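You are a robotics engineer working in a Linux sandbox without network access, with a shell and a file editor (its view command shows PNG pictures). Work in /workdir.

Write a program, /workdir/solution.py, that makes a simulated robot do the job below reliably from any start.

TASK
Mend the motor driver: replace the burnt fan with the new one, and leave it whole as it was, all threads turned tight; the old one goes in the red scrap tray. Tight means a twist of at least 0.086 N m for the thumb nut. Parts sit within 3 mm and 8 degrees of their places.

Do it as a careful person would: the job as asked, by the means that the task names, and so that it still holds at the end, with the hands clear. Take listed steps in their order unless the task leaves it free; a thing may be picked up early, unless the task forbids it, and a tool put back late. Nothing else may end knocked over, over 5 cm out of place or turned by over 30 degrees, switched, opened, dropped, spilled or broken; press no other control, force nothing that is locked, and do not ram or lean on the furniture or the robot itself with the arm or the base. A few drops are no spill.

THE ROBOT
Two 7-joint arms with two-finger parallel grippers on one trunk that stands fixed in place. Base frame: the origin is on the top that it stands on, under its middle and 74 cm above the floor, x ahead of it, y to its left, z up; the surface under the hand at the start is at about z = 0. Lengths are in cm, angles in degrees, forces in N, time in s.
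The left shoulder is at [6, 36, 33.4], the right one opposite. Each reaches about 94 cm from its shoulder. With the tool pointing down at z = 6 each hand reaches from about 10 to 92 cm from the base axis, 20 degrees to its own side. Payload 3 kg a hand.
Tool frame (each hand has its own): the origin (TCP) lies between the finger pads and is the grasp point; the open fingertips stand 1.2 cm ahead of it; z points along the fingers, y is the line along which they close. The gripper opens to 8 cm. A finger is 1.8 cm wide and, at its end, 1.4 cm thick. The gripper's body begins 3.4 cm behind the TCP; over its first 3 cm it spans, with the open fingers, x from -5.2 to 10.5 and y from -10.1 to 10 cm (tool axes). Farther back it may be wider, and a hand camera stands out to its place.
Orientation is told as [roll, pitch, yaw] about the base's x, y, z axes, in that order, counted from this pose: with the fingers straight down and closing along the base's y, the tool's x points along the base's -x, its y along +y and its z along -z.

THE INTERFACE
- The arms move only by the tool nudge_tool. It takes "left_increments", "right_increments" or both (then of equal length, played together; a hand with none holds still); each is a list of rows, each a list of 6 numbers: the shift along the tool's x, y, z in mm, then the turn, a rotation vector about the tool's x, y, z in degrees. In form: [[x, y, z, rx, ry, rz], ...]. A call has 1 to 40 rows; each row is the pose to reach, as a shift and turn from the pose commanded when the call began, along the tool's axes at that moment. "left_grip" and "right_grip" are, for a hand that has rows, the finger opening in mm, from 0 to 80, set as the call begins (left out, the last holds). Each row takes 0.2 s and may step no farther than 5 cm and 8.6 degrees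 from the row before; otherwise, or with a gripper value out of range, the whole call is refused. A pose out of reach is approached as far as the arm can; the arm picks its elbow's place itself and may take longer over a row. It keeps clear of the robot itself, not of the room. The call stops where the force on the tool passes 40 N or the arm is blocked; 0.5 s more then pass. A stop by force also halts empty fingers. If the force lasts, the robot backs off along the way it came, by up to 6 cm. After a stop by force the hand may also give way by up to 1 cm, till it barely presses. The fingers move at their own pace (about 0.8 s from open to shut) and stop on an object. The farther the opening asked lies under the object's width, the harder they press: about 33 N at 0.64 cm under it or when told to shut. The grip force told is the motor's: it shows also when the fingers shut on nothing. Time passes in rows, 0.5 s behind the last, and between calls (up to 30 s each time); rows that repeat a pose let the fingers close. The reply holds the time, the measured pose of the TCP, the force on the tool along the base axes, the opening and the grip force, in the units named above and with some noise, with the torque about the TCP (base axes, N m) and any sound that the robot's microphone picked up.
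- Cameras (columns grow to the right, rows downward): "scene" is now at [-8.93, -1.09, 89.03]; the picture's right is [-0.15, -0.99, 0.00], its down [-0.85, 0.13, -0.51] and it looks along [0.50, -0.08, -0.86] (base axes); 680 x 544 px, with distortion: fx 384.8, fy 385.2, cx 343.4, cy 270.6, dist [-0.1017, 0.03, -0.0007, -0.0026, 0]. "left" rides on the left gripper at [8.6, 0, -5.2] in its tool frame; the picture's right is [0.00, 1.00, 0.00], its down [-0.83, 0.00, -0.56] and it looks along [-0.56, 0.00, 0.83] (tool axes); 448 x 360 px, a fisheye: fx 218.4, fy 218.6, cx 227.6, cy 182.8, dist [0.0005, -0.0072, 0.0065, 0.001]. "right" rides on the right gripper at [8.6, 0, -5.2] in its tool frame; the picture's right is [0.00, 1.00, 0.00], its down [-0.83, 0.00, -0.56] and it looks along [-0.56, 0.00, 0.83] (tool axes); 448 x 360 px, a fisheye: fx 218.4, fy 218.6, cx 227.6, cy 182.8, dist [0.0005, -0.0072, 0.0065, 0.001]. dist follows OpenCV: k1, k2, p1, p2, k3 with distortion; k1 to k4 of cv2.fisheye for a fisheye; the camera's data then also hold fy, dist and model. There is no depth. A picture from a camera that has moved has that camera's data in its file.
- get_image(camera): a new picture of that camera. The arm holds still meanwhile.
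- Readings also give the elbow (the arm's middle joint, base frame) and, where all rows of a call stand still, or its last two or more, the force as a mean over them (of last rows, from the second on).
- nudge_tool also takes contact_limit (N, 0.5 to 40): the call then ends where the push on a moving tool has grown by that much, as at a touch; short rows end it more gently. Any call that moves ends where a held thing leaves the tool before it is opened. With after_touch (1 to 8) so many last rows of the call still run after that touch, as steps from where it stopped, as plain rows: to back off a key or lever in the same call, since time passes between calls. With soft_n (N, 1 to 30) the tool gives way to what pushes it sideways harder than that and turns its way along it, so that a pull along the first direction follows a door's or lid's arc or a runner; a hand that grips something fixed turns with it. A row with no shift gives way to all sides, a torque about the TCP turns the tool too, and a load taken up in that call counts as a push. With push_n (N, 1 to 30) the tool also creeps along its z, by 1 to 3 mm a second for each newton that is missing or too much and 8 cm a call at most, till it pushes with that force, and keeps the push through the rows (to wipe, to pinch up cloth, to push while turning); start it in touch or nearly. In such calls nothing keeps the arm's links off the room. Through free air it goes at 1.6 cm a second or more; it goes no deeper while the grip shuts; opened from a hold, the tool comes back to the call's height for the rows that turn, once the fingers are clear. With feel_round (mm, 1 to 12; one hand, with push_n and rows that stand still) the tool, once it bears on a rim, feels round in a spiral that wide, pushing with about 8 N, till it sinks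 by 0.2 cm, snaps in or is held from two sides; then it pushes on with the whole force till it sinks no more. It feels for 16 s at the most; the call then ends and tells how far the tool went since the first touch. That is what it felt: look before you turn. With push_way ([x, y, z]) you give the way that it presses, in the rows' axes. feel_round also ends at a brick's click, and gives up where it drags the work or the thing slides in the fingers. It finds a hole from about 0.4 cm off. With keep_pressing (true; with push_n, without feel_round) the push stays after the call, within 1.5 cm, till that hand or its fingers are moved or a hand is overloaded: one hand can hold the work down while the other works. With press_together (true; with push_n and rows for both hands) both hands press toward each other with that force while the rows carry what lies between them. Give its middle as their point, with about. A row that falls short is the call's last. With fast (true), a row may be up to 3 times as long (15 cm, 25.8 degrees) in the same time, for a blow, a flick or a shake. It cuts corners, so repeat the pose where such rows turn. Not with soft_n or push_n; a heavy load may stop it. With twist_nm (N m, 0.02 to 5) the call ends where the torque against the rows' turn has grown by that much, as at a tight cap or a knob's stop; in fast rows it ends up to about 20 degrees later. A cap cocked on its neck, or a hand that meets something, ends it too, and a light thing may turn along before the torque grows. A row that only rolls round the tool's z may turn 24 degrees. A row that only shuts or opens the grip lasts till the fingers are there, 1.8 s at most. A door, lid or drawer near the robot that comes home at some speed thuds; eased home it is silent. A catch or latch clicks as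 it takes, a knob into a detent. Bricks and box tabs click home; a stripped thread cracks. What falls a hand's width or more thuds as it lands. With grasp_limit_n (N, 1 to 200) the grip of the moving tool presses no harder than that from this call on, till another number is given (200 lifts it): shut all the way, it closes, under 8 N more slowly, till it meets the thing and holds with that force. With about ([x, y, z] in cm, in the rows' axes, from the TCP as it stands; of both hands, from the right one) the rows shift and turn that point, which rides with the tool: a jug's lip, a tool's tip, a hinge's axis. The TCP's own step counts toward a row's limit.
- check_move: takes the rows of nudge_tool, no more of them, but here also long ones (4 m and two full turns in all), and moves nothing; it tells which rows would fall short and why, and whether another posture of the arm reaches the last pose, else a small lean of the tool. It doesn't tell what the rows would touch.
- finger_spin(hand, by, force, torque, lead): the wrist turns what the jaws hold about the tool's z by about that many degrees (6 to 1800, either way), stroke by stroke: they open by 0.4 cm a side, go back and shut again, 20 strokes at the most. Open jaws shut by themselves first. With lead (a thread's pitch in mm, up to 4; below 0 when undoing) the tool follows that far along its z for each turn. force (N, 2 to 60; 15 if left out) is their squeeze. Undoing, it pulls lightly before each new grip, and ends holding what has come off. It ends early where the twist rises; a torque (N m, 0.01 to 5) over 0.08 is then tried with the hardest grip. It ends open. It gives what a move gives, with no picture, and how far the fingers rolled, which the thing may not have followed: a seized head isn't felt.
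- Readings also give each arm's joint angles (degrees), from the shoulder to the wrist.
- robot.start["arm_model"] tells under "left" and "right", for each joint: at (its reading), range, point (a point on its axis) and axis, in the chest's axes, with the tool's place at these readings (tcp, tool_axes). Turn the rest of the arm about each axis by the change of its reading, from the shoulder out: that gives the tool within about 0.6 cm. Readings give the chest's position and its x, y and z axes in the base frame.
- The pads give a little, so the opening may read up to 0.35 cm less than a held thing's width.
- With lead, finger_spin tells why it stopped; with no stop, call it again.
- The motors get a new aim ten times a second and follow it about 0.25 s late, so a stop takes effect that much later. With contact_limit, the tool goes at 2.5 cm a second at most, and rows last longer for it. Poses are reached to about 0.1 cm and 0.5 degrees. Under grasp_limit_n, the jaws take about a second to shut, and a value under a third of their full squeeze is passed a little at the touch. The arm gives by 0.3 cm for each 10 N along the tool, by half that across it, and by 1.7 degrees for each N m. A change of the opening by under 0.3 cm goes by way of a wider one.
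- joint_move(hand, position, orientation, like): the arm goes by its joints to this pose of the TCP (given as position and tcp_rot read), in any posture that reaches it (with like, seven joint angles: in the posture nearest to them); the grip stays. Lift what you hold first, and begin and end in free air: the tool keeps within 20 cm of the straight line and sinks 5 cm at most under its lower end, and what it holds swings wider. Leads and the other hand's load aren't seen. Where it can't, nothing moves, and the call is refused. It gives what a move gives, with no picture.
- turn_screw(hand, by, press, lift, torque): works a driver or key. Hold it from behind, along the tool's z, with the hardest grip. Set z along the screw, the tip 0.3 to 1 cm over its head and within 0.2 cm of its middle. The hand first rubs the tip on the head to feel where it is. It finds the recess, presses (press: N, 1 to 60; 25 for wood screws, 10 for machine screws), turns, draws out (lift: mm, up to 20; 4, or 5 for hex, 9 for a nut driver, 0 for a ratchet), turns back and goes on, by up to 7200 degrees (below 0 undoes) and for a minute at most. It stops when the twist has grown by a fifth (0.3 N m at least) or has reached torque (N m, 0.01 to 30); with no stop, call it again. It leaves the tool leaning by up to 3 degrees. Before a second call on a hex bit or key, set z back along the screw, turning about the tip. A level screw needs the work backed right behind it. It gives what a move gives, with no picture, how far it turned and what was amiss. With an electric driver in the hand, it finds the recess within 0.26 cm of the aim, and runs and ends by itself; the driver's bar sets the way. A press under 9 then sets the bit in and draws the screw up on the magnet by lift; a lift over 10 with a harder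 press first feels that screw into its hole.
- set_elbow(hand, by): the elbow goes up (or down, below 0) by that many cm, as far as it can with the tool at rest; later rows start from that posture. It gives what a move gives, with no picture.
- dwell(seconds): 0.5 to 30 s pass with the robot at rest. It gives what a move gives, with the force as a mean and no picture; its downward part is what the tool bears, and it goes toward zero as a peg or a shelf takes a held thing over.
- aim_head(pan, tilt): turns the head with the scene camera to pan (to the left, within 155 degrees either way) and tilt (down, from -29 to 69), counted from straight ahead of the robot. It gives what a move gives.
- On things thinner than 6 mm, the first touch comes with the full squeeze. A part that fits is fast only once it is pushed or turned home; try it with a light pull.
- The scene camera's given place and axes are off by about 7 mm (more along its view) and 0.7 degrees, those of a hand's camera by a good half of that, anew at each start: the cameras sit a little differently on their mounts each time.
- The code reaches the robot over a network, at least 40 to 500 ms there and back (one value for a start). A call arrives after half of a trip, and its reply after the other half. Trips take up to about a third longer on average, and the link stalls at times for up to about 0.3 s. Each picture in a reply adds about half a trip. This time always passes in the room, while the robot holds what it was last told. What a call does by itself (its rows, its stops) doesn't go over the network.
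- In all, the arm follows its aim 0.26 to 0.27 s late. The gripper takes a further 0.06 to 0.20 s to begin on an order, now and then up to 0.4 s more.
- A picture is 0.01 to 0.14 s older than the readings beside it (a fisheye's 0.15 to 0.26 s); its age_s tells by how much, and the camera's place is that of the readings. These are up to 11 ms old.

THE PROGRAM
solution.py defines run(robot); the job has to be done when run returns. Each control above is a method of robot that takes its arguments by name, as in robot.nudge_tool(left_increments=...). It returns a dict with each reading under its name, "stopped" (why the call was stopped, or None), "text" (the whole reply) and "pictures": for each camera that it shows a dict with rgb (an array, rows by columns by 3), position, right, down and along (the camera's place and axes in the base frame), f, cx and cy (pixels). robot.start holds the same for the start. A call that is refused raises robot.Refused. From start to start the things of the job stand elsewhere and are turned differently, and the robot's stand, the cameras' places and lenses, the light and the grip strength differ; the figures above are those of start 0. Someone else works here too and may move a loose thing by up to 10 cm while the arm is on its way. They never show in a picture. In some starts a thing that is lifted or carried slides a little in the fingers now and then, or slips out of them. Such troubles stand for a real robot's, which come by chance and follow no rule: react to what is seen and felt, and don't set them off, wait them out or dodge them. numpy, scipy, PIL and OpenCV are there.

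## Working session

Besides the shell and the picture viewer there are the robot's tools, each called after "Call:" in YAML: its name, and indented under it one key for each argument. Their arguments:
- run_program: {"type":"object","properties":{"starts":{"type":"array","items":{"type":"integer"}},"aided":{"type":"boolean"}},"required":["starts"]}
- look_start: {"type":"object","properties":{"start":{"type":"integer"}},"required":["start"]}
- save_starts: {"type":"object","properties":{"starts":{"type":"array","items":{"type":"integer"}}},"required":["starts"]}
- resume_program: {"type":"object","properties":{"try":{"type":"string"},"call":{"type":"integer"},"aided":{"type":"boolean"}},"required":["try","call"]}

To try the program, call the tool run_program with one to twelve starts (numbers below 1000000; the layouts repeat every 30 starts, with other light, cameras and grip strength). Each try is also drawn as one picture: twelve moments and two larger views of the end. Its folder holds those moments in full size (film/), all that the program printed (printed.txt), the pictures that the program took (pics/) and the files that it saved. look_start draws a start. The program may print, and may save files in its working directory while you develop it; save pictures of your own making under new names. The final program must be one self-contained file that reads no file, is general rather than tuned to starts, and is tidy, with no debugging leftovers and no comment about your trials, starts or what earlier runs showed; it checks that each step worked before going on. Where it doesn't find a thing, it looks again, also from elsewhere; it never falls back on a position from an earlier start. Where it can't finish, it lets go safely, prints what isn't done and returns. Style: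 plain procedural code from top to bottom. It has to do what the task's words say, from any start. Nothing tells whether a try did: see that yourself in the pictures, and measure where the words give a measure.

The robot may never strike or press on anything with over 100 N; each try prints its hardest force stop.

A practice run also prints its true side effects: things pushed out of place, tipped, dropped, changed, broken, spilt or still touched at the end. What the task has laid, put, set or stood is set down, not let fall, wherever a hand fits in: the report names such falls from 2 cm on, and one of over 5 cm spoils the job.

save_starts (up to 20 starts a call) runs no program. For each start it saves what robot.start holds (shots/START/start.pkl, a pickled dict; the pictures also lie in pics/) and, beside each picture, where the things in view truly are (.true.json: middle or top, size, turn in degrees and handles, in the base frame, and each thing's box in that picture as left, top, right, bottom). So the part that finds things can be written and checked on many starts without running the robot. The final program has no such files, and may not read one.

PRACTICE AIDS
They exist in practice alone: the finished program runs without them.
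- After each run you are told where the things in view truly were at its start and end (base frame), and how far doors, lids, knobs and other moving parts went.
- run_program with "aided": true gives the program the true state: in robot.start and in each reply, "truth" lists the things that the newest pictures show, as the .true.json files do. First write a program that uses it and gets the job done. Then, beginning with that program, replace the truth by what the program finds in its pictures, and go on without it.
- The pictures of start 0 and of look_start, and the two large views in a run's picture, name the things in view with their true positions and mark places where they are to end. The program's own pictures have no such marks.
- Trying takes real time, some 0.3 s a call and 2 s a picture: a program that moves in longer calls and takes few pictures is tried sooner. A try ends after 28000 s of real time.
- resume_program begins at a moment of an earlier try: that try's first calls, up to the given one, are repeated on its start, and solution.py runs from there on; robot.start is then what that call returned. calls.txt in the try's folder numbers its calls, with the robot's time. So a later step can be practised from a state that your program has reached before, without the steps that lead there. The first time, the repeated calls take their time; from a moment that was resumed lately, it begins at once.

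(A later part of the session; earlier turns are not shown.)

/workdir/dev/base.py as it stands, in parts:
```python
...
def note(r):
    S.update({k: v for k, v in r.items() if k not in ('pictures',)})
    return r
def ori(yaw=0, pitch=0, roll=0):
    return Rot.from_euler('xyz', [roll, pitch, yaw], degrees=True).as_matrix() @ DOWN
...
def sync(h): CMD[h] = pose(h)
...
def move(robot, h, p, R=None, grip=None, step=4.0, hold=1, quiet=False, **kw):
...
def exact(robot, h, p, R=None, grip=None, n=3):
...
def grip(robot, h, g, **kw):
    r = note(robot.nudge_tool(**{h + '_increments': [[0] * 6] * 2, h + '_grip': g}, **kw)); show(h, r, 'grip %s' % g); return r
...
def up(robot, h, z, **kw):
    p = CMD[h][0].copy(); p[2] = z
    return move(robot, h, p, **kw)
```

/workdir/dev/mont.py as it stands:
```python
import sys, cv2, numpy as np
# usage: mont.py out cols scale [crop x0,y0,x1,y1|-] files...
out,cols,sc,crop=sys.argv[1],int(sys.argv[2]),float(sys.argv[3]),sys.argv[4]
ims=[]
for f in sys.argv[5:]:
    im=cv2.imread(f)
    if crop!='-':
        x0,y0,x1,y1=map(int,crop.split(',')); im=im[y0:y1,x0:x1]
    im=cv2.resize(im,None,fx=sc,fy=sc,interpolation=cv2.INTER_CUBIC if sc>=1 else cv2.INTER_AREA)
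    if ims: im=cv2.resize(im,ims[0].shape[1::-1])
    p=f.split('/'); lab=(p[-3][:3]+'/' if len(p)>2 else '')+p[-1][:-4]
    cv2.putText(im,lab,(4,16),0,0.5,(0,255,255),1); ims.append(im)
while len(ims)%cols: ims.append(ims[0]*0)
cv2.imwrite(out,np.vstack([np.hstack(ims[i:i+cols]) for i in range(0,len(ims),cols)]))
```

Call:
resume_program:
  try: "007_start0"
  call: 44
  aided: true

```text
start 0: the program ran to its end; ended at 514 s after 97 calls; force stops 0; side effects: none; picture: runs/008_start0/film.png
truly, at the start (base frame, cm): new fan middle [21.9, 11.7, 1.0], turned 51.0 degrees; dust filter middle [27.1, -3.7, 7.4], turned -90.0 degrees; fan guard middle [27.1, -3.7, 8.3], turned -90.0 degrees; thumb nut middle [25.1, -1.7, 9.5], turned -90.0 degrees; thumb nut middle [29.1, -5.7, 9.5], turned -90.0 degrees; burnt fan middle [26.7, -3.7, 6.0], turned -90.0 degrees; red scrap tray top [26.2, -28.9, 0.4], turned -84.0 degrees; motor driver leaflet middle [47.8, -6.3, 13.3], turned -92.0 degrees; motor driver middle [26.0, -1.2, 4.8], turned -90.0 degrees; new fan rotor middle [21.6, 12.0, 1.0], turned to -0.0 degrees (shut 0.0, open 360.0); spares tray middle [25.6, 25.4, 0.7], turned -65.0 degrees; scrap tray middle [26.2, -28.9, 1.5], turned -84.0 degrees
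truly, at the end (base frame, cm): new fan middle [21.9, 11.7, 1.0], turned 51.0 degrees; dust filter middle [39.8, 44.2, 0.5], turned -91.0 degrees; fan guard middle [40.0, 33.1, 0.5], turned -90.0 degrees; thumb nut middle [34.4, 21.8, 0.9], turned 78.0 degrees; thumb nut middle [31.9, 13.9, 0.7], turned -94.0 degrees; burnt fan middle [25.8, -29.0, 1.4], turned -90.0 degrees; red scrap tray top [26.2, -28.9, 0.4], turned -84.0 degrees; motor driver middle [25.9, -1.2, 4.8], turned -90.0 degrees; new fan rotor middle [21.6, 12.0, 1.0], turned to -0.0 degrees (shut 0.0, open 360.0); motor driver leaflet middle [47.8, -6.3, 13.3], turned -92.0 degrees; burnt fan rotor middle [26.2, -29.0, 1.4], turned to 0.0 degrees (shut 0.0, open 360.0); scrap tray middle [26.2, -28.9, 1.5], turned -84.0 degrees; spares tray middle [25.5, 25.4, 0.7], turned -64.0 degrees
truly, parts that move: new fan rotor turns from 0 (shut) to 360 (open) degrees: -0 at the start, -0 to -0 on the way, -0 at the end; burnt fan rotor turns from 0 (shut) to 360 (open) degrees: 0 at the start, 0 to 0 on the way, 0 at the end
-3.7 14. ] t 493.5 [26.94, -3.72, 14.02] [-0.3, 0.0, 0.2] F [-0.3, -0.6, -1.3] T [-0.01, -0.02, 0.0] gap 4.94 32.9 
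   pic burnt held new fan[21.9, 11.7, 1.0] y51.0 t0; dust filter[39.8, 44.2, 0.5] y-91.0 t0; fan guard[40.0, 33.1, 0.5] y-90.0 t0; thumb nut[34.4, 21.8, 0.9] y78.0 t47; thumb nut[31.9, 13.9, 0.7] y-94.0 t0; burnt fan[26.5, -3.7, 13.2] y-90.0 t0; motor driver[25.9, -1.2, 4.8] y-90.0 t0;
move->[27.  -3.7 14. ] t 494.6 [26.94, -3.72, 14.02] [-0.3, 0.0, 0.1] F [-0.7, 0.0, -0.4] T [0.02, -0.02, 0.0] gap 4.94 32.3 
move->[ 26.2 -28.9  14. ] t 497.4 [26.19, -28.9, 13.97] [-0.3, 0.0, 0.1] F [-0.1, 0.6, -0.1] T [0.02, 0.04, 0.0] gap 4.94 33.5 
move->[ 26.2 -28.9   3.2] t 498.8 [26.27, -29.04, 3.32] [-0.3, 0.0, 0.1] F [0.2, -0.5, 0.1] T [0.0, 0.0, -0.02] gap 4.94 32.9 
move->[ 26.2 -28.9   1.7] t 501.1 [26.26, -28.97, 2.21] [-0.3, -0.1, 0.1] F [-0.4, 0.1, 0.0] T [-0.02, -0.01, 0.02] gap 4.94 32.8 stopped in row 8 (left hand): the force on the tool changed by as much as was asked; the commanded pose now lies on the row's line, as far along as the tool got
grip 62 t 502.2 [26.25, -28.97, 2.2] [-0.3, 0.0, 0.1] F [-0.5, -0.6, 0.1] T [-0.02, 0.0, 0.02] gap 6.25 0.0 
move->[ 26.26 -28.97   6.  ] t 503.2 [26.31, -28.97, 6.06] [-0.4, -0.1, 0.1] F [-0.3, -1.1, 0.5] T [-0.01, -0.02, 0.0] gap 6.25 0.0 
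   pic parked new fan[21.9, 11.7, 1.0] y51.0 t0; dust filter[39.8, 44.2, 0.5] y-91.0 t0; fan guard[40.0, 33.1, 0.5] y-90.0 t0; thumb nut[31.9, 13.9, 0.7] y-94.0 t0; burnt fan[25.8, -29.0, 1.4] y-90.0 t0; motor driver[25.9, -1.2, 4.8] y-90.0 t0;
move->[ 26.26 -28.97  14.  ] t 504.4 [26.45, -29.03, 14.23] [-0.4, -0.1, 0.2] F [-0.3, -0.2, 0.4] T [0.02, 0.01, 0.01] gap 6.25 0.1 
   pic bare new fan[21.9, 11.7, 1.0] y51.0 t0; dust filter[39.8, 44.2, 0.5] y-91.0 t0; fan guard[40.0, 33.1, 0.5] y-90.0 t0; thumb nut[34.4, 21.8, 0.9] y78.0 t47; thumb nut[31.9, 13.9, 0.7] y-94.0 t0; burnt fan[25.8, -29.0, 1.4] y-90.0 t0; motor driver[25.9, -1.2, 4.8] y-90.0 t0;
   pic bare new fan[21.9, 11.7, 1.0] y51.0 t0; dust filter[39.8, 44.2, 0.5] y-91.0 t0; fan guard[40.0, 33.1, 0.5] y-90.0 t0; thumb nut[34.4, 21.8, 0.9] y78.0 t47; thumb nut[31.9, 13.9, 0.7] y-94.0 t0; burnt fan[25.8, -29.0, 1.4] y-90.0 t0; motor driver[25.9, -1.2, 4.8] y-90.0 t0;
   pic bare new fan[21.9, 11.7, 1.0] y51.0 t0; dust filter[39.8, 44.2, 0.5] y-91.0 t0; fan guard[40.0, 33.1, 0.5] y-90.0 t0; thumb nut[31.9, 13.9, 0.7] y-94.0 t0; burnt fan[25.8, -29.0, 1.4] y-90.0 t0; motor driver[25.9, -1.2, 4.8] y-90.0 t0;
```

```bash
cd /workdir; R=$(ls -d runs/* | tail -1); grep -v "^move->.*14\. *\]" $R/printed.txt | sed 's/new fan[^;]*;//; s/thumb nut[^;]*;//g' | cut -c1-260 ; tail -1 $R/calls.txt; ls $R/pics/*.png | xargs -n1 basename | tr '\n' ' '
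```

```text
spin t 397.8 [29.01, -5.68, 11.24] [-0.2, -0.6, 40.7] F [0.7, -0.3, -0.5] T [-0.02, 0.01, 0.0] gap 1.94 33.4 fingers rolled: -360.0 / strokes: 3 / stopped: it has come off its thread and is still held
   pic   dust filter[27.0, -3.7, 7.5] y-90.0 t0; fan guard[27.0, -3.7, 8.4] y-90.0 t0;   burnt fan[26.6, -3.7, 6.0] y-90.0 t0; motor driver[25.9, -1.2, 4.8] y-90.0 t0;
move->[32.  14.   2.4] t 402.2 [31.89, 14.08, 2.19] [-0.1, -0.2, 0.0] F [0.6, 0.8, 0.0] T [-0.02, -0.03, 0.02] gap 1.94 33.2 
move->[32.  14.   0.9] t 404.1 [32.0, 13.92, 1.49] [-0.1, -0.2, 0.0] F [0.3, -0.3, 0.7] T [-0.01, 0.04, -0.01] gap 1.94 32.8 stopped in row 7 (left hand): the force on the tool changed by as much as was asked; the commanded pose now lies on the row's line, as 
grip 32 t 405.2 [31.93, 13.92, 1.48] [-0.1, -0.2, 0.0] F [-0.1, 0.0, -0.2] T [0.01, 0.02, -0.02] gap 3.26 0.0 
move->[32.   13.92  6.  ] t 406.4 [31.91, 14.04, 6.04] [-0.1, -0.2, 0.0] F [0.5, 1.0, 0.5] T [-0.01, -0.04, -0.04] gap 3.26 0.0 
   pic parked  dust filter[27.0, -3.7, 7.5] y-90.0 t0; fan guard[27.0, -3.7, 8.4] y-90.0 t0;   burnt fan[26.6, -3.7, 6.0] y-90.0 t0; motor driver[25.9, -1.2, 4.8] y-90.0 t0;
   pic nonuts  dust filter[27.0, -3.7, 7.5] y-90.0 t0; fan guard[27.0, -3.7, 8.4] y-90.0 t0;   burnt fan[26.6, -3.7, 6.0] y-90.0 t0; motor driver[25.9, -1.2, 4.8] y-90.0 t0;
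   pic nonuts  dust filter[27.0, -3.7, 7.5] y-90.0 t0; fan guard[27.0, -3.7, 8.4] y-90.0 t0;   burnt fan[26.6, -3.7, 6.0] y-90.0 t0; motor driver[25.9, -1.2, 4.8] y-90.0 t0;
   pic nonuts  dust filter[27.0, -3.7, 7.5] y-90.0 t0; fan guard[27.0, -3.7, 8.4] y-90.0 t0;  burnt fan[26.6, -3.7, 6.0] y-90.0 t0; motor driver[25.9, -1.2, 4.8] y-90.0 t0;
move->[27.  -3.7  9.3] t 421.0 [27.1, -3.7, 9.3] [0.0, 0.0, -0.3] F [-0.2, -0.3, -0.2] T [-0.01, -0.01, -0.01] gap 6.15 0.1 
grip 0 t 422.7 [27.1, -3.7, 9.29] [0.0, 0.0, -0.3] F [-0.8, -0.6, 0.8] T [-0.02, -0.03, -0.02] gap 4.91 33.1 
   pic   dust filter[27.0, -3.7, 7.5] y-90.0 t0; fan guard[27.0, -3.7, 8.4] y-90.0 t0;   burnt fan[26.6, -3.7, 6.0] y-90.0 t0; motor driver[25.9, -1.2, 4.8] y-90.0 t0;
move->[27.  -3.7 10.8] t 424.5 [27.11, -3.58, 10.77] [0.0, 0.0, -0.3] F [-0.4, -0.8, 0.6] T [0.01, 0.0, 0.04] gap 4.91 33.1 
   pic guard held  dust filter[27.0, -3.7, 7.5] y-90.0 t0; fan guard[27.0, -3.6, 9.8] y-90.0 t0;   burnt fan[26.6, -3.7, 6.0] y-90.0 t0; motor driver[25.9, -1.2, 4.8] y-90.0 t0;
   pic guard held  dust filter[27.0, -3.7, 7.5] y-90.0 t0; fan guard[26.9, -3.7, 13.0] y-90.0 t0;   burnt fan[26.6, -3.7, 6.0] y-90.0 t0; motor driver[25.9, -1.2, 4.8] y-90.0 t0;
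move->[40.  33.   2.4] t 431.0 [40.23, 32.98, 2.51] [0.1, 0.1, 0.0] F [-0.5, 0.3, 0.3] T [-0.01, 0.01, -0.01] gap 4.9 33.0 
move->[40.  33.   0.9] t 433.2 [40.04, 33.05, 1.39] [0.1, 0.1, 0.0] F [0.3, 0.0, 0.0] T [0.02, 0.01, 0.01] gap 4.9 32.8 stopped in row 8 (left hand): the force on the tool changed by as much as was asked; the commanded pose now lies on the row's line, as far a
grip 62 t 434.4 [40.04, 33.05, 1.38] [0.1, 0.1, 0.0] F [0.0, 0.1, -0.4] T [0.03, -0.01, 0.01] gap 6.22 0.2 
move->[40.04 33.05  6.  ] t 435.6 [39.99, 33.06, 5.97] [0.1, 0.1, 0.0] F [0.1, 0.5, 0.5] T [0.0, -0.01, 0.0] gap 6.22 0.1 
   pic parked  dust filter[27.0, -3.7, 7.5] y-90.0 t0; fan guard[40.0, 33.1, 0.5] y-90.0 t0;   burnt fan[26.6, -3.7, 6.0] y-90.0 t0; motor driver[25.9, -1.2, 4.8] y-90.0 t0; cleaning caddy[26.0, 75.2, 1.5] y-90.0 t0;
   pic filter top  dust filter[27.0, -3.7, 7.5] y-90.0 t0; fan guard[40.0, 33.1, 0.5] y-90.0 t0;   burnt fan[26.6, -3.7, 6.0] y-90.0 t0; motor driver[25.9, -1.2, 4.8] y-90.0 t0;
   pic filter top  dust filter[27.0, -3.7, 7.5] y-90.0 t0; fan guard[40.0, 33.1, 0.5] y-90.0 t0;   burnt fan[26.6, -3.7, 6.0] y-90.0 t0; motor driver[25.9, -1.2, 4.8] y-90.0 t0;
   pic filter top  dust filter[27.0, -3.7, 7.5] y-90.0 t0; fan guard[40.0, 33.1, 0.5] y-90.0 t0;  burnt fan[26.6, -3.7, 6.0] y-90.0 t0; motor driver[25.9, -1.2, 4.8] y-90.0 t0;
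move->[27.  -3.7  8.4] t 451.1 [27.05, -3.68, 8.39] [0.1, 0.0, 0.3] F [-0.3, -0.6, 0.6] T [0.01, -0.04, -0.01] gap 6.2 0.1 
grip 0 t 452.4 [27.07, -3.63, 8.38] [-0.3, 0.1, 0.4] F [0.0, -0.3, 0.2] T [0.02, -0.03, -0.02] gap 4.9 33.0 
   pic   dust filter[27.0, -3.6, 7.5] y-90.0 t0; fan guard[40.0, 33.1, 0.5] y-90.0 t0;   burnt fan[26.6, -3.7, 6.0] y-90.0 t0; motor driver[25.9, -1.2, 4.8] y-90.0 t0;
move->[27.  -3.7 10.8] t 455.1 [27.05, -3.63, 10.68] [-0.4, 0.1, 0.3] F [-0.8, -0.2, 0.8] T [-0.03, -0.01, 0.0] gap 4.9 32.5 
   pic filter held  dust filter[27.0, -3.6, 9.8] y-90.0 t0; fan guard[40.0, 33.1, 0.5] y-90.0 t0;   burnt fan[26.6, -3.7, 6.0] y-90.0 t0; motor driver[25.9, -1.2, 4.8] y-90.0 t0;
   pic filter held  dust filter[26.9, -3.5, 13.0] y-90.0 t0; fan guard[40.0, 33.1, 0.5] y-90.0 t0;   burnt fan[26.6, -3.7, 6.0] y-90.0 t0; motor driver[25.9, -1.2, 4.8] y-90.0 t0;
move->[40.  44.   2.4] t 462.0 [40.07, 44.14, 2.55] [0.2, -0.2, 0.0] F [0.3, 0.3, -0.4] T [0.04, 0.02, -0.03] gap 4.9 32.6 
move->[40.  44.   0.9] t 464.1 [39.88, 44.19, 1.4] [0.1, -0.2, -0.2] F [-1.0, 0.3, 0.6] T [0.0, 0.01, -0.01] gap 4.9 32.9 stopped in row 8 (left hand): the force on the tool changed by as much as was asked; the commanded pose now lies on the row's line, as far
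grip 62 t 465.3 [39.88, 44.19, 1.39] [0.1, -0.2, -0.2] F [0.1, 0.7, 0.7] T [-0.02, -0.03, 0.0] gap 6.21 0.1 
move->[39.88 44.19  6.  ] t 466.4 [39.76, 44.22, 6.05] [0.1, -0.1, -0.1] F [0.3, 0.0, -0.1] T [0.01, -0.01, 0.0] gap 6.21 0.0 
   pic parked  dust filter[39.8, 44.2, 0.5] y-91.0 t0; fan guard[40.0, 33.1, 0.5] y-90.0 t0;   burnt fan[26.6, -3.7, 6.0] y-90.0 t0; cleaning caddy[26.0, 75.2, 1.5] y-90.0 t0;
   pic burnt top  dust filter[39.8, 44.2, 0.5] y-91.0 t0; fan guard[40.0, 33.1, 0.5] y-90.0 t0;   burnt fan[26.6, -3.7, 6.0] y-90.0 t0; motor driver[25.9, -1.2, 4.8] y-90.0 t0;
   pic burnt top  dust filter[39.8, 44.2, 0.5] y-91.0 t0; fan guard[40.0, 33.1, 0.5] y-90.0 t0;   burnt fan[26.6, -3.7, 6.0] y-90.0 t0; motor driver[25.9, -1.2, 4.8] y-90.0 t0;
   pic burnt top  dust filter[39.8, 44.2, 0.5] y-91.0 t0; fan guard[40.0, 33.1, 0.5] y-90.0 t0;  burnt fan[26.6, -3.7, 6.0] y-90.0 t0; motor driver[25.9, -1.2, 4.8] y-90.0 t0;
move->[27.  -3.7  6.8] t 482.9 [27.03, -3.72, 6.79] [-0.3, 0.0, 0.1] F [0.5, -0.1, 0.3] T [0.01, -0.03, 0.01] gap 6.2 0.1 
grip 0 t 484.6 [27.03, -3.73, 6.81] [-0.3, 0.0, 0.1] F [0.1, 0.3, 0.2] T [0.0, -0.02, 0.05] gap 4.94 33.4 
   pic   dust filter[39.8, 44.2, 0.5] y-91.0 t0; fan guard[40.0, 33.1, 0.5] y-90.0 t0;   burnt fan[26.6, -3.7, 6.0] y-90.0 t0; motor driver[25.9, -1.2, 4.8] y-90.0 t0;
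move->[27.  -3.7  7.1] t 485.9 [27.03, -3.71, 7.07] [-0.3, 0.0, 0.1] F [0.0, -0.1, -1.1] T [0.04, -0.03, -0.03] gap 4.94 32.6 
move->[27.  -3.7  7.4] t 487.2 [27.04, -3.68, 7.43] [-0.3, 0.0, 0.1] F [-0.3, 0.7, -0.3] T [0.01, -0.03, 0.0] gap 4.94 33.1 
move->[27.  -3.7  7.7] t 488.4 [27.05, -3.68, 7.7] [-0.3, 0.0, 0.1] F [-0.2, -0.1, -0.1] T [-0.05, 0.03, 0.01] gap 4.94 33.0 
move->[27.  -3.7  8.2] t 490.0 [27.03, -3.65, 8.24] [-0.3, 0.0, 0.1] F [0.6, -0.5, -0.4] T [0.02, 0.01, 0.0] gap 4.94 32.8 
   pic burnt held  dust filter[39.8, 44.2, 0.5] y-91.0 t0; fan guard[40.0, 33.1, 0.5] y-90.0 t0;   burnt fan[26.6, -3.7, 7.4] y-90.0 t0; motor driver[25.9, -1.2, 4.8] y-90.0 t0;
move->[27.  -3.7 12. ] t 492.4 [27.08, -3.74, 12.03] [-0.3, 0.0, 0.1] F [0.5, 0.3, -0.1] T [-0.01, 0.01, 0.01] gap 4.94 32.8 
   pic burnt held  dust filter[39.8, 44.2, 0.5] y-91.0 t0; fan guard[40.0, 33.1, 0.5] y-90.0 t0;   burnt fan[26.7, -3.7, 11.2] y-90.0 t0; motor driver[25.9, -1.2, 4.8] y-90.0 t0;
   pic burnt held  dust filter[39.8, 44.2, 0.5] y-91.0 t0; fan guard[40.0, 33.1, 0.5] y-90.0 t0;   burnt fan[26.5, -3.7, 13.2] y-90.0 t0; motor driver[25.9, -1.2, 4.8] y-90.0 t0;
move->[ 26.2 -28.9   3.2] t 498.8 [26.27, -29.04, 3.32] [-0.3, 0.0, 0.1] F [0.2, -0.5, 0.1] T [0.0, 0.0, -0.02] gap 4.94 32.9 
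move->[ 26.2 -28.9   1.7] t 501.1 [26.26, -28.97, 2.21] [-0.3, -0.1, 0.1] F [-0.4, 0.1, 0.0] T [-0.02, -0.01, 0.02] gap 4.94 32.8 stopped in row 8 (left hand): the force on the tool changed by as much as was asked; the commanded pose now lies on the row's line
grip 62 t 502.2 [26.25, -28.97, 2.2] [-0.3, 0.0, 0.1] F [-0.5, -0.6, 0.1] T [-0.02, 0.0, 0.02] gap 6.25 0.0 
move->[ 26.26 -28.97   6.  ] t 503.2 [26.31, -28.97, 6.06] [-0.4, -0.1, 0.1] F [-0.3, -1.1, 0.5] T [-0.01, -0.02, 0.0] gap 6.25 0.0 
   pic parked  dust filter[39.8, 44.2, 0.5] y-91.0 t0; fan guard[40.0, 33.1, 0.5] y-90.0 t0;  burnt fan[25.8, -29.0, 1.4] y-90.0 t0; motor driver[25.9, -1.2, 4.8] y-90.0 t0;
   pic bare  dust filter[39.8, 44.2, 0.5] y-91.0 t0; fan guard[40.0, 33.1, 0.5] y-90.0 t0;   burnt fan[25.8, -29.0, 1.4] y-90.0 t0; motor driver[25.9, -1.2, 4.8] y-90.0 t0;
   pic bare  dust filter[39.8, 44.2, 0.5] y-91.0 t0; fan guard[40.0, 33.1, 0.5] y-90.0 t0;   burnt fan[25.8, -29.0, 1.4] y-90.0 t0; motor driver[25.9, -1.2, 4.8] y-90.0 t0;
   pic bare  dust filter[39.8, 44.2, 0.5] y-91.0 t0; fan guard[40.0, 33.1, 0.5] y-90.0 t0;  burnt fan[25.8, -29.0, 1.4] y-90.0 t0; motor driver[25.9, -1.2, 4.8] y-90.0 t0;
141 514.1 s nudge_tool
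059_left.png 066_left.png 069_left.png 071_left.png 073_left.png 081_left.png 083_left.png 085_left.png 092_left.png 095_left.png 097_left.png 100_left.png 107_left.png 109_left.png 111_left.png 118_left.png 122_left.png 124_left.png 126_left.png 133_left.png 138_left.png 140_left.png 143_left.png 150_left.png 153_left.png 155_left.png 157_left.png 
```

```bash
cd /workdir; P=runs/008_start0/pics; python3 dev/mont.py /tmp/a.png 3 2.4 120,100,340,320 $P/{069,095,122,153,155,157}_left.png; python3 dev/mont.py /tmp/b.png 3 2.4 120,130,340,350 $P/{059,083,085,109,111,140}_left.png;  python3 dev/mont.py /tmp/c.png 3 2.4 120,100,340,320 $P/{066,092,118,150}_left.png runs/007_start0/pics/{040,033}_left.png
```

```text
(no output)
```

View /tmp/a.png

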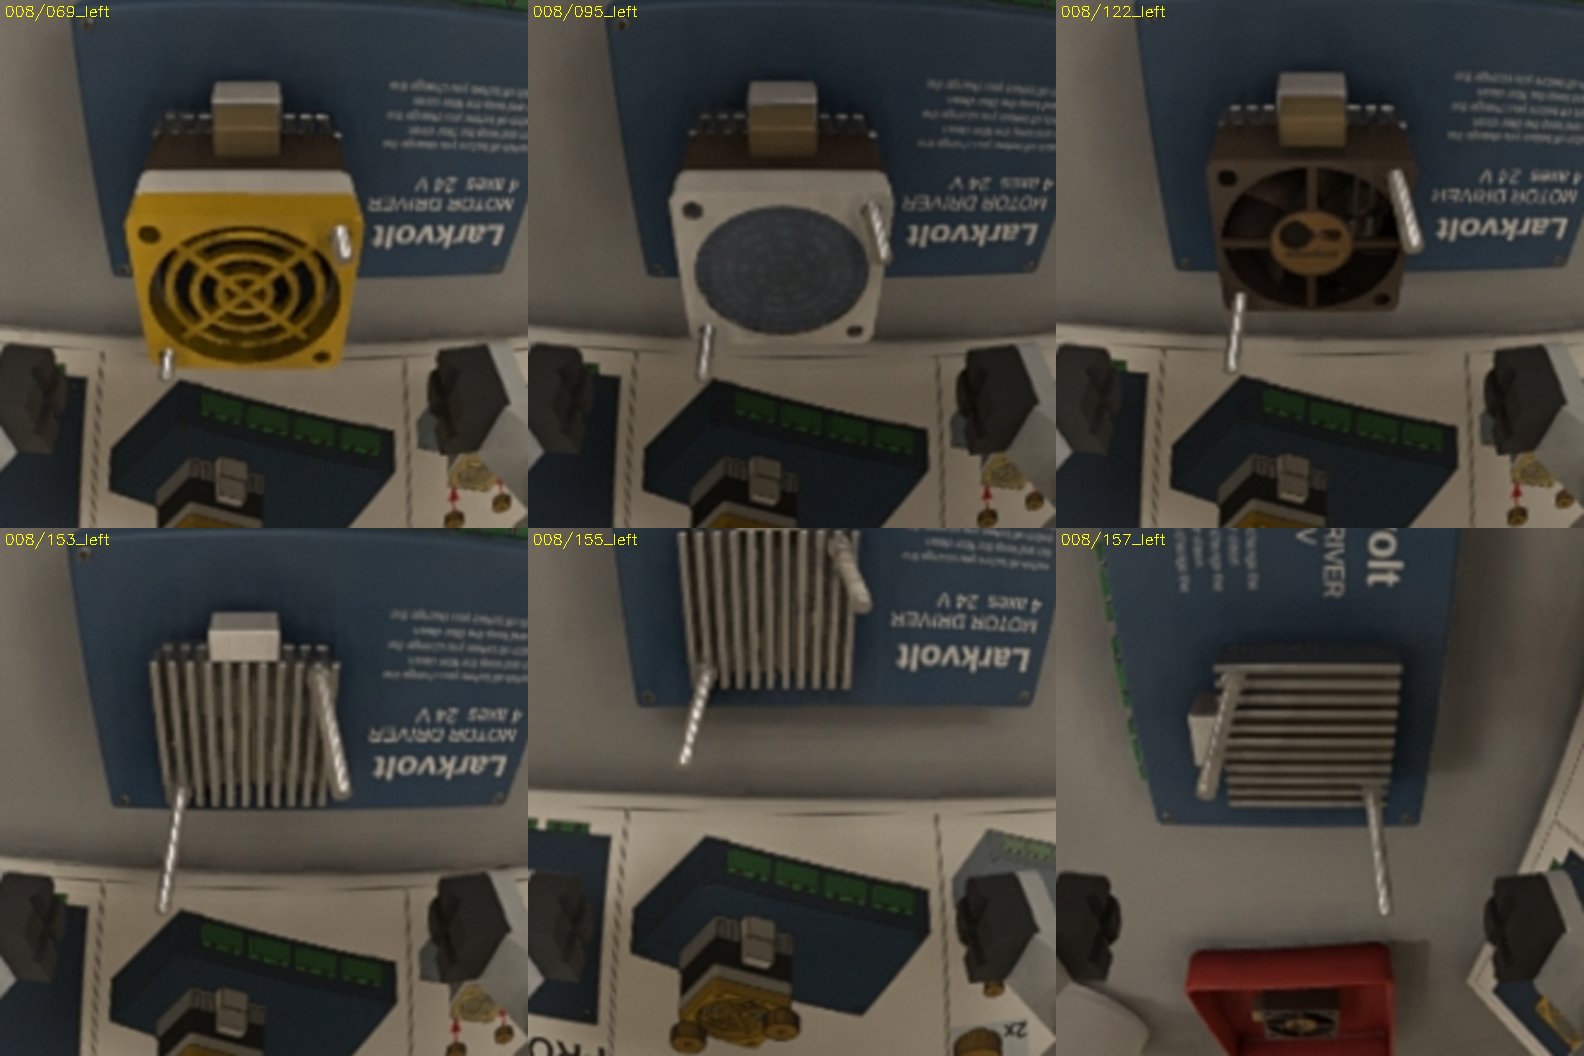

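View /tmp/b.png

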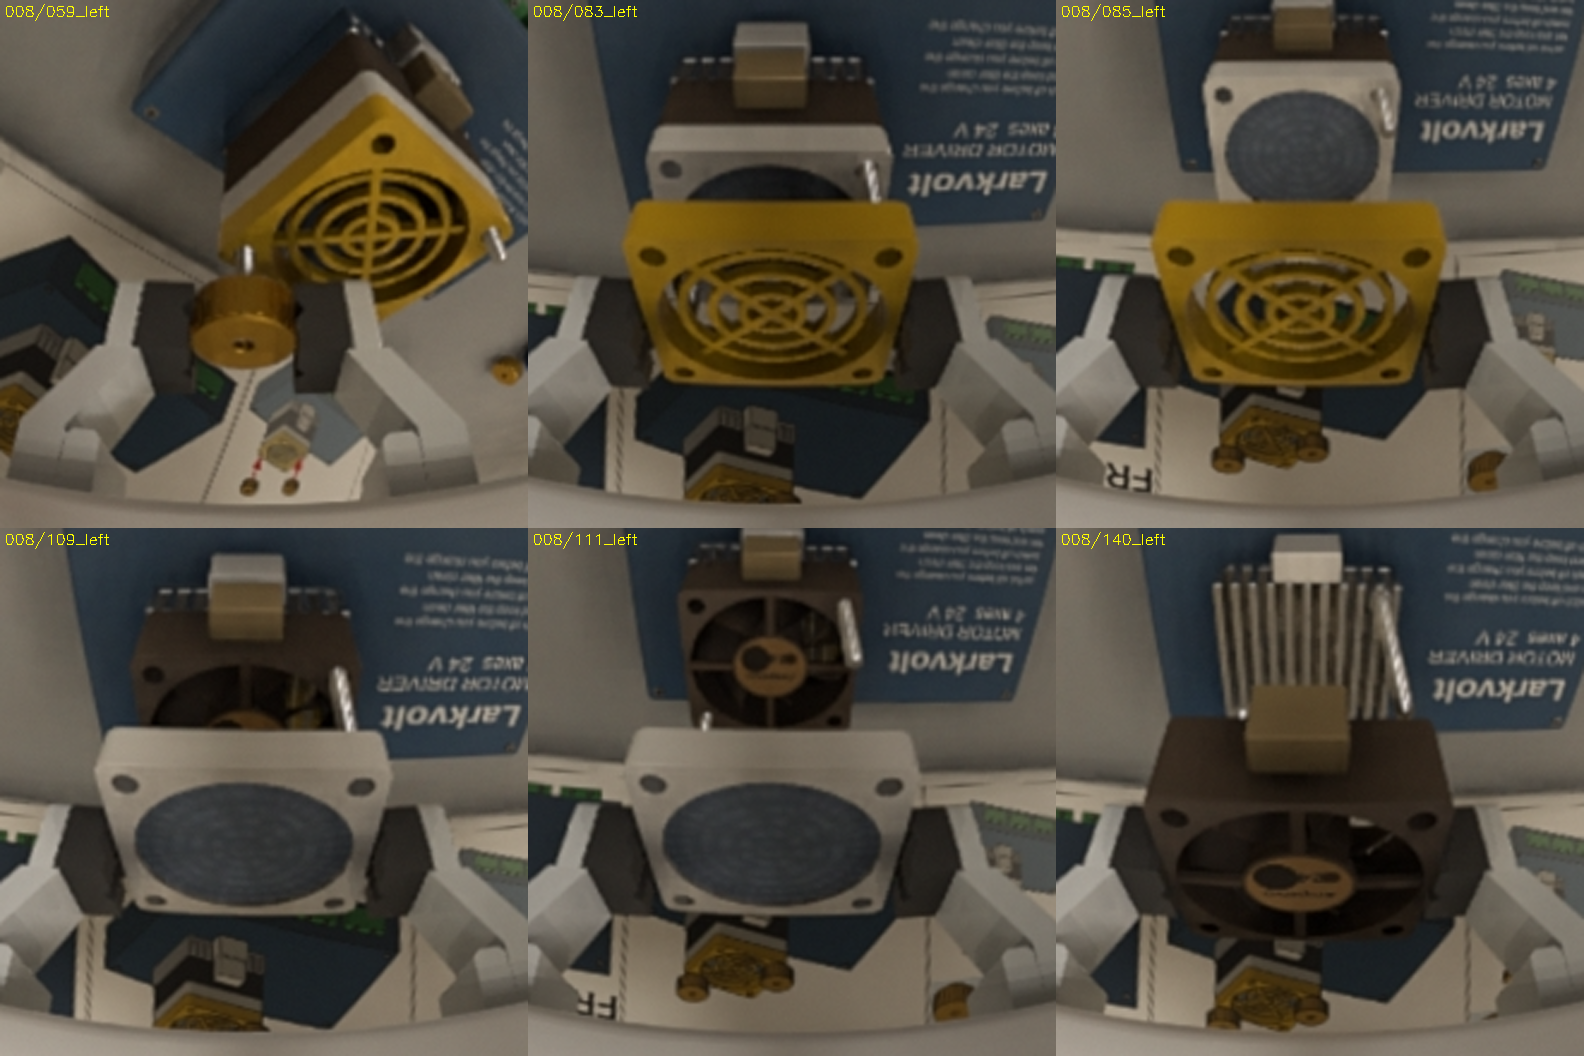

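View /tmp/c.png

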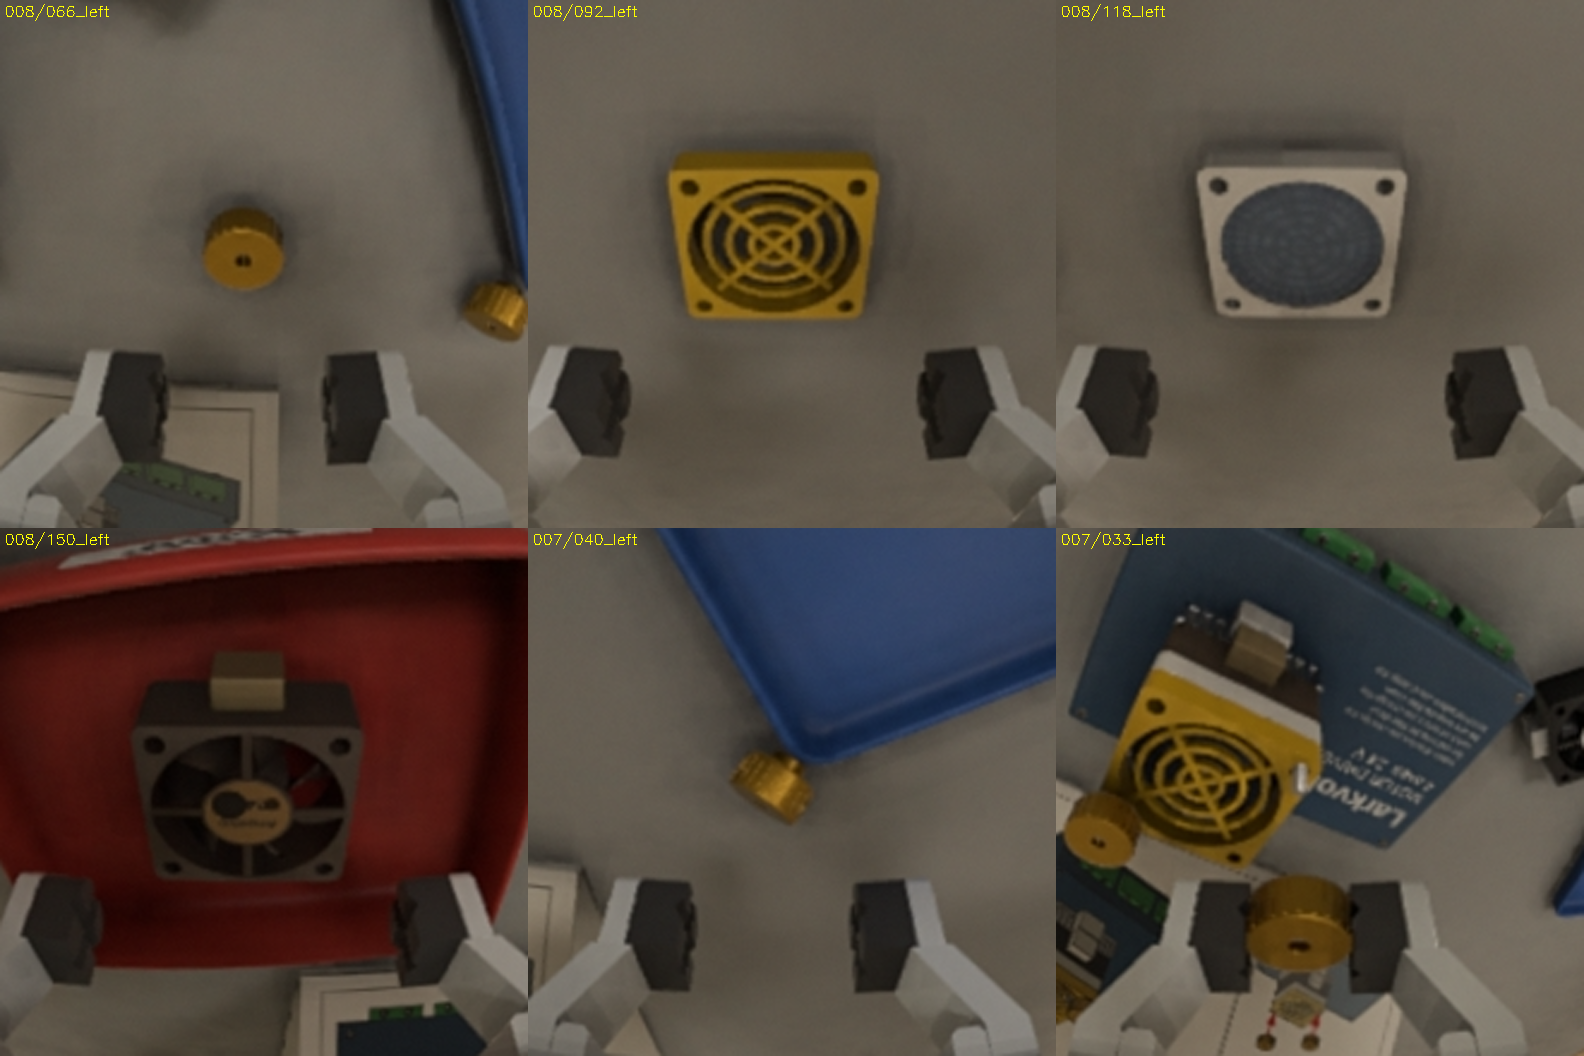

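```bash
cd /workdir; cat dev/base.py > solution.py; cat >> solution.py <<'EOF'
def turn(robot,h,yaw_from,yaw_to):
    n=int(np.ceil(abs(yaw_to-yaw_from)/120))
    for i in range(n): move(robot,h,CMD[h][0],ori(yaw_from+(yaw_to-yaw_from)*(i+1)/n),quiet=True)
def brief(robot,h,name,near=None):
    r=robot.get_image(camera=h); TRUTH['last']=r['truth']
    print('   ',[(t['name'],t['centre'],t['yaw'],t['tilt']) for t in r['truth'] if t['name'] in (name,'motor driver')])
def run(robot):
    note(robot.start)
    h='left'; sync(h)
    up(robot,h,14)
    move(robot,h,[21.6,12,14],ori(-39),grip=62)
    exact(robot,h,[21.6,12,6],ori(-39)); brief(robot,h,'new fan')
    exact(robot,h,[21.6,12,1.8],ori(-39)); grip(robot,h,0); brief(robot,h,'new fan')
    up(robot,h,13); turn(robot,h,-39,-180)
    c=np.array([27.0,-3.7])
    exact(robot,h,[c[0],c[1],11.7],ori(-180)); brief(robot,h,'new fan')
    for dx,dy in ((0,0),(0.08,0),(0.15,0),(0.25,0),(-0.08,0),(-0.15,0),(0,0.1),(0,0.18),(0,-0.1),(0,-0.18)):
        move(robot,h,[c[0]+dx,c[1]+dy,11.7],ori(-180))
        r=move(robot,h,[c[0]+dx,c[1]+dy,10.5],step=0.15,contact_limit=5)
        up(robot,h,11.9,quiet=True)
    brief(robot,h,'new fan')
    for i in range(3):
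        move(robot,h,[c[0]+0.08*i,c[1],11.6],ori(-180))
        r=move(robot,h,CMD[h][0],push_n=5,feel_round=4,hold=5)
        brief(robot,h,'new fan')
        r=move(robot,h,CMD[h][0],push_n=5,hold=20)
        brief(robot,h,'new fan')
        if i<2: up(robot,h,11.9,step=1)
    grip(robot,h,62)
    up(robot,h,12); brief(robot,h,'new fan')
    turn(robot,h,-180,0); brief(robot,h,'new fan')
EOF
```

```text
(no output)
```

Call:
resume_program:
  try: "008_start0"
  call: 141
  aided: true

```text
start 0: the program ran to its end; ended at 653 s after 75 calls; force stops 0; side effects: none; picture: runs/009_start0/film.png
truly, at the start (base frame, cm): new fan middle [21.9, 11.7, 1.0], turned 51.0 degrees; dust filter middle [27.1, -3.7, 7.4], turned -90.0 degrees; fan guard middle [27.1, -3.7, 8.3], turned -90.0 degrees; thumb nut middle [25.1, -1.7, 9.5], turned -90.0 degrees; thumb nut middle [29.1, -5.7, 9.5], turned -90.0 degrees; burnt fan middle [26.7, -3.7, 6.0], turned -90.0 degrees; red scrap tray top [26.2, -28.9, 0.4], turned -84.0 degrees; motor driver leaflet middle [47.8, -6.3, 13.3], turned -92.0 degrees; motor driver middle [26.0, -1.2, 4.8], turned -90.0 degrees; new fan rotor middle [21.6, 12.0, 1.0], turned to -0.0 degrees (shut 0.0, open 360.0); spares tray middle [25.6, 25.4, 0.7], turned -65.0 degrees; scrap tray middle [26.2, -28.9, 1.5], turned -84.0 degrees
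truly, at the end (base frame, cm): new fan middle [26.7, -3.7, 6.0], turned -91.0 degrees; dust filter middle [40.0, 44.1, 0.5], turned -91.0 degrees; fan guard middle [40.1, 32.6, 0.5], turned -90.0 degrees; thumb nut middle [34.4, 21.8, 0.9], turned 78.0 degrees; thumb nut middle [32.1, 13.8, 0.7], turned -94.0 degrees; burnt fan middle [25.8, -29.0, 1.4], turned -90.0 degrees; red scrap tray top [26.2, -28.9, 0.4], turned -84.0 degrees; new fan rotor middle [27.1, -3.7, 6.0], turned to 9.8 degrees (shut 0.0, open 360.0); motor driver middle [25.9, -1.2, 4.8], turned -91.0 degrees; motor driver leaflet middle [47.8, -6.3, 13.3], turned -92.0 degrees; burnt fan rotor middle [26.2, -29.0, 1.4], turned to 0.0 degrees (shut 0.0, open 360.0); scrap tray middle [26.2, -28.9, 1.5], turned -84.0 degrees; spares tray middle [25.5, 25.4, 0.7], turned -64.0 degrees
truly, parts that move: new fan rotor turns from 0 (shut) to 360 (open) degrees: -0 at the start, -0 to 9.8 on the way, 9.8 at the end; burnt fan rotor turns from 0 (shut) to 360 (open) degrees: 0 at the start, 0 to 0 on the way, 0 at the end
83] [0.0, -0.3, 179.4] F [0.6, -2.5, 0.8] T [-0.01, 0.01, 0.06] gap 4.93 33.1 the left tool went since the first touch: [-0.03, -0.01, 0.02]
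    [('new fan', [26.6, -3.7, 6.0], -91.0, 0), ('motor driver', [26.0, -1.2, 4.8], -90.0, 0)]
move->[27.01 -3.68  6.83] t 605.3 [26.99, -3.68, 6.81] [0.0, -0.1, 179.4] F [-0.9, -1.4, 6.6] T [0.04, -0.04, 0.01] gap 4.93 32.8 
    [('new fan', [26.6, -3.7, 6.0], -91.0, 0), ('motor driver', [26.0, -1.2, 4.8], -90.0, 0)]
move->[26.99 -3.68 11.9 ] t 607.4 [27.01, -3.59, 11.76] [-0.1, -0.3, 179.3] F [-0.6, 0.2, -0.8] T [-0.02, -0.03, 0.01] gap 4.93 33.0 
move->[27.08 -3.7  11.6 ] t 608.4 [27.06, -3.64, 11.42] [-0.1, -0.3, 179.8] F [0.0, -1.0, -0.3] T [0.02, -0.04, 0.02] gap 4.93 32.9 
move->[27.08 -3.7  11.6 ] t 618.1 [26.92, -3.69, 6.79] [0.0, -0.2, 179.8] F [0.2, -1.5, 0.0] T [-0.05, 0.04, -0.01] gap 4.93 33.2 the left tool went since the first touch: [-0.12, 0.01, 0.0] / stopped in row 6 (left hand): it sank and bears again, or is held from two sides; the commanded pose is now the measured one
    [('new fan', [26.5, -3.7, 6.0], -90.0, 0), ('motor driver', [25.9, -1.2, 4.8], -91.0, 0)]
move->[26.92 -3.69  6.79] t 623.0 [26.94, -3.71, 6.79] [0.0, -0.2, 179.9] F [-0.3, 0.1, 3.7] T [-0.01, -0.06, 0.0] gap 4.93 33.3 
    [('new fan', [26.6, -3.7, 6.0], -90.0, 0), ('motor driver', [25.9, -1.2, 4.8], -91.0, 0)]
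move->[26.94 -3.71 11.9 ] t 625.0 [26.93, -3.75, 11.68] [-0.1, -0.3, 179.8] F [-0.1, 0.3, 0.0] T [-0.03, 0.01, -0.03] gap 4.93 33.0 
move->[27.16 -3.7  11.6 ] t 626.0 [27.1, -3.67, 11.4] [0.0, 0.3, 179.8] F [-0.4, 1.2, 0.0] T [0.04, -0.01, 0.01] gap 4.93 32.4 
move->[27.16 -3.7  11.6 ] t 638.6 [27.04, -3.74, 6.81] [0.0, 0.1, 179.7] F [-3.0, -0.3, 0.0] T [-0.02, 0.1, -0.05] gap 4.93 32.7 
    [('new fan', [26.7, -3.7, 6.0], -90.0, 0), ('motor driver', [25.9, -1.2, 4.8], -91.0, 0)]
move->[27.04 -3.74  6.81] t 643.4 [27.05, -3.75, 6.8] [0.0, 0.0, 179.7] F [-3.3, -0.9, 3.3] T [0.03, 0.14, -0.02] gap 4.93 33.0 
    [('new fan', [26.7, -3.7, 6.0], -90.0, 0), ('motor driver', [25.9, -1.2, 4.8], -91.0, 0)]
grip 62 t 645.1 [27.05, -3.74, 6.8] [0.0, -0.1, 179.7] F [0.1, 0.7, -0.2] T [-0.02, -0.01, 0.02] gap 6.24 0.0 
move->[27.05 -3.75 12.  ] t 646.3 [27.05, -3.58, 11.91] [0.0, -0.1, 179.7] F [-0.2, 0.0, -0.1] T [0.0, 0.03, -0.01] gap 6.24 0.1 
    [('new fan', [26.7, -3.7, 6.0], -91.0, 0), ('motor driver', [25.9, -1.2, 4.8], -91.0, 0)]
    [('new fan', [26.7, -3.7, 6.0], -91.0, 0), ('motor driver', [25.9, -1.2, 4.8], -91.0, 0)]
```

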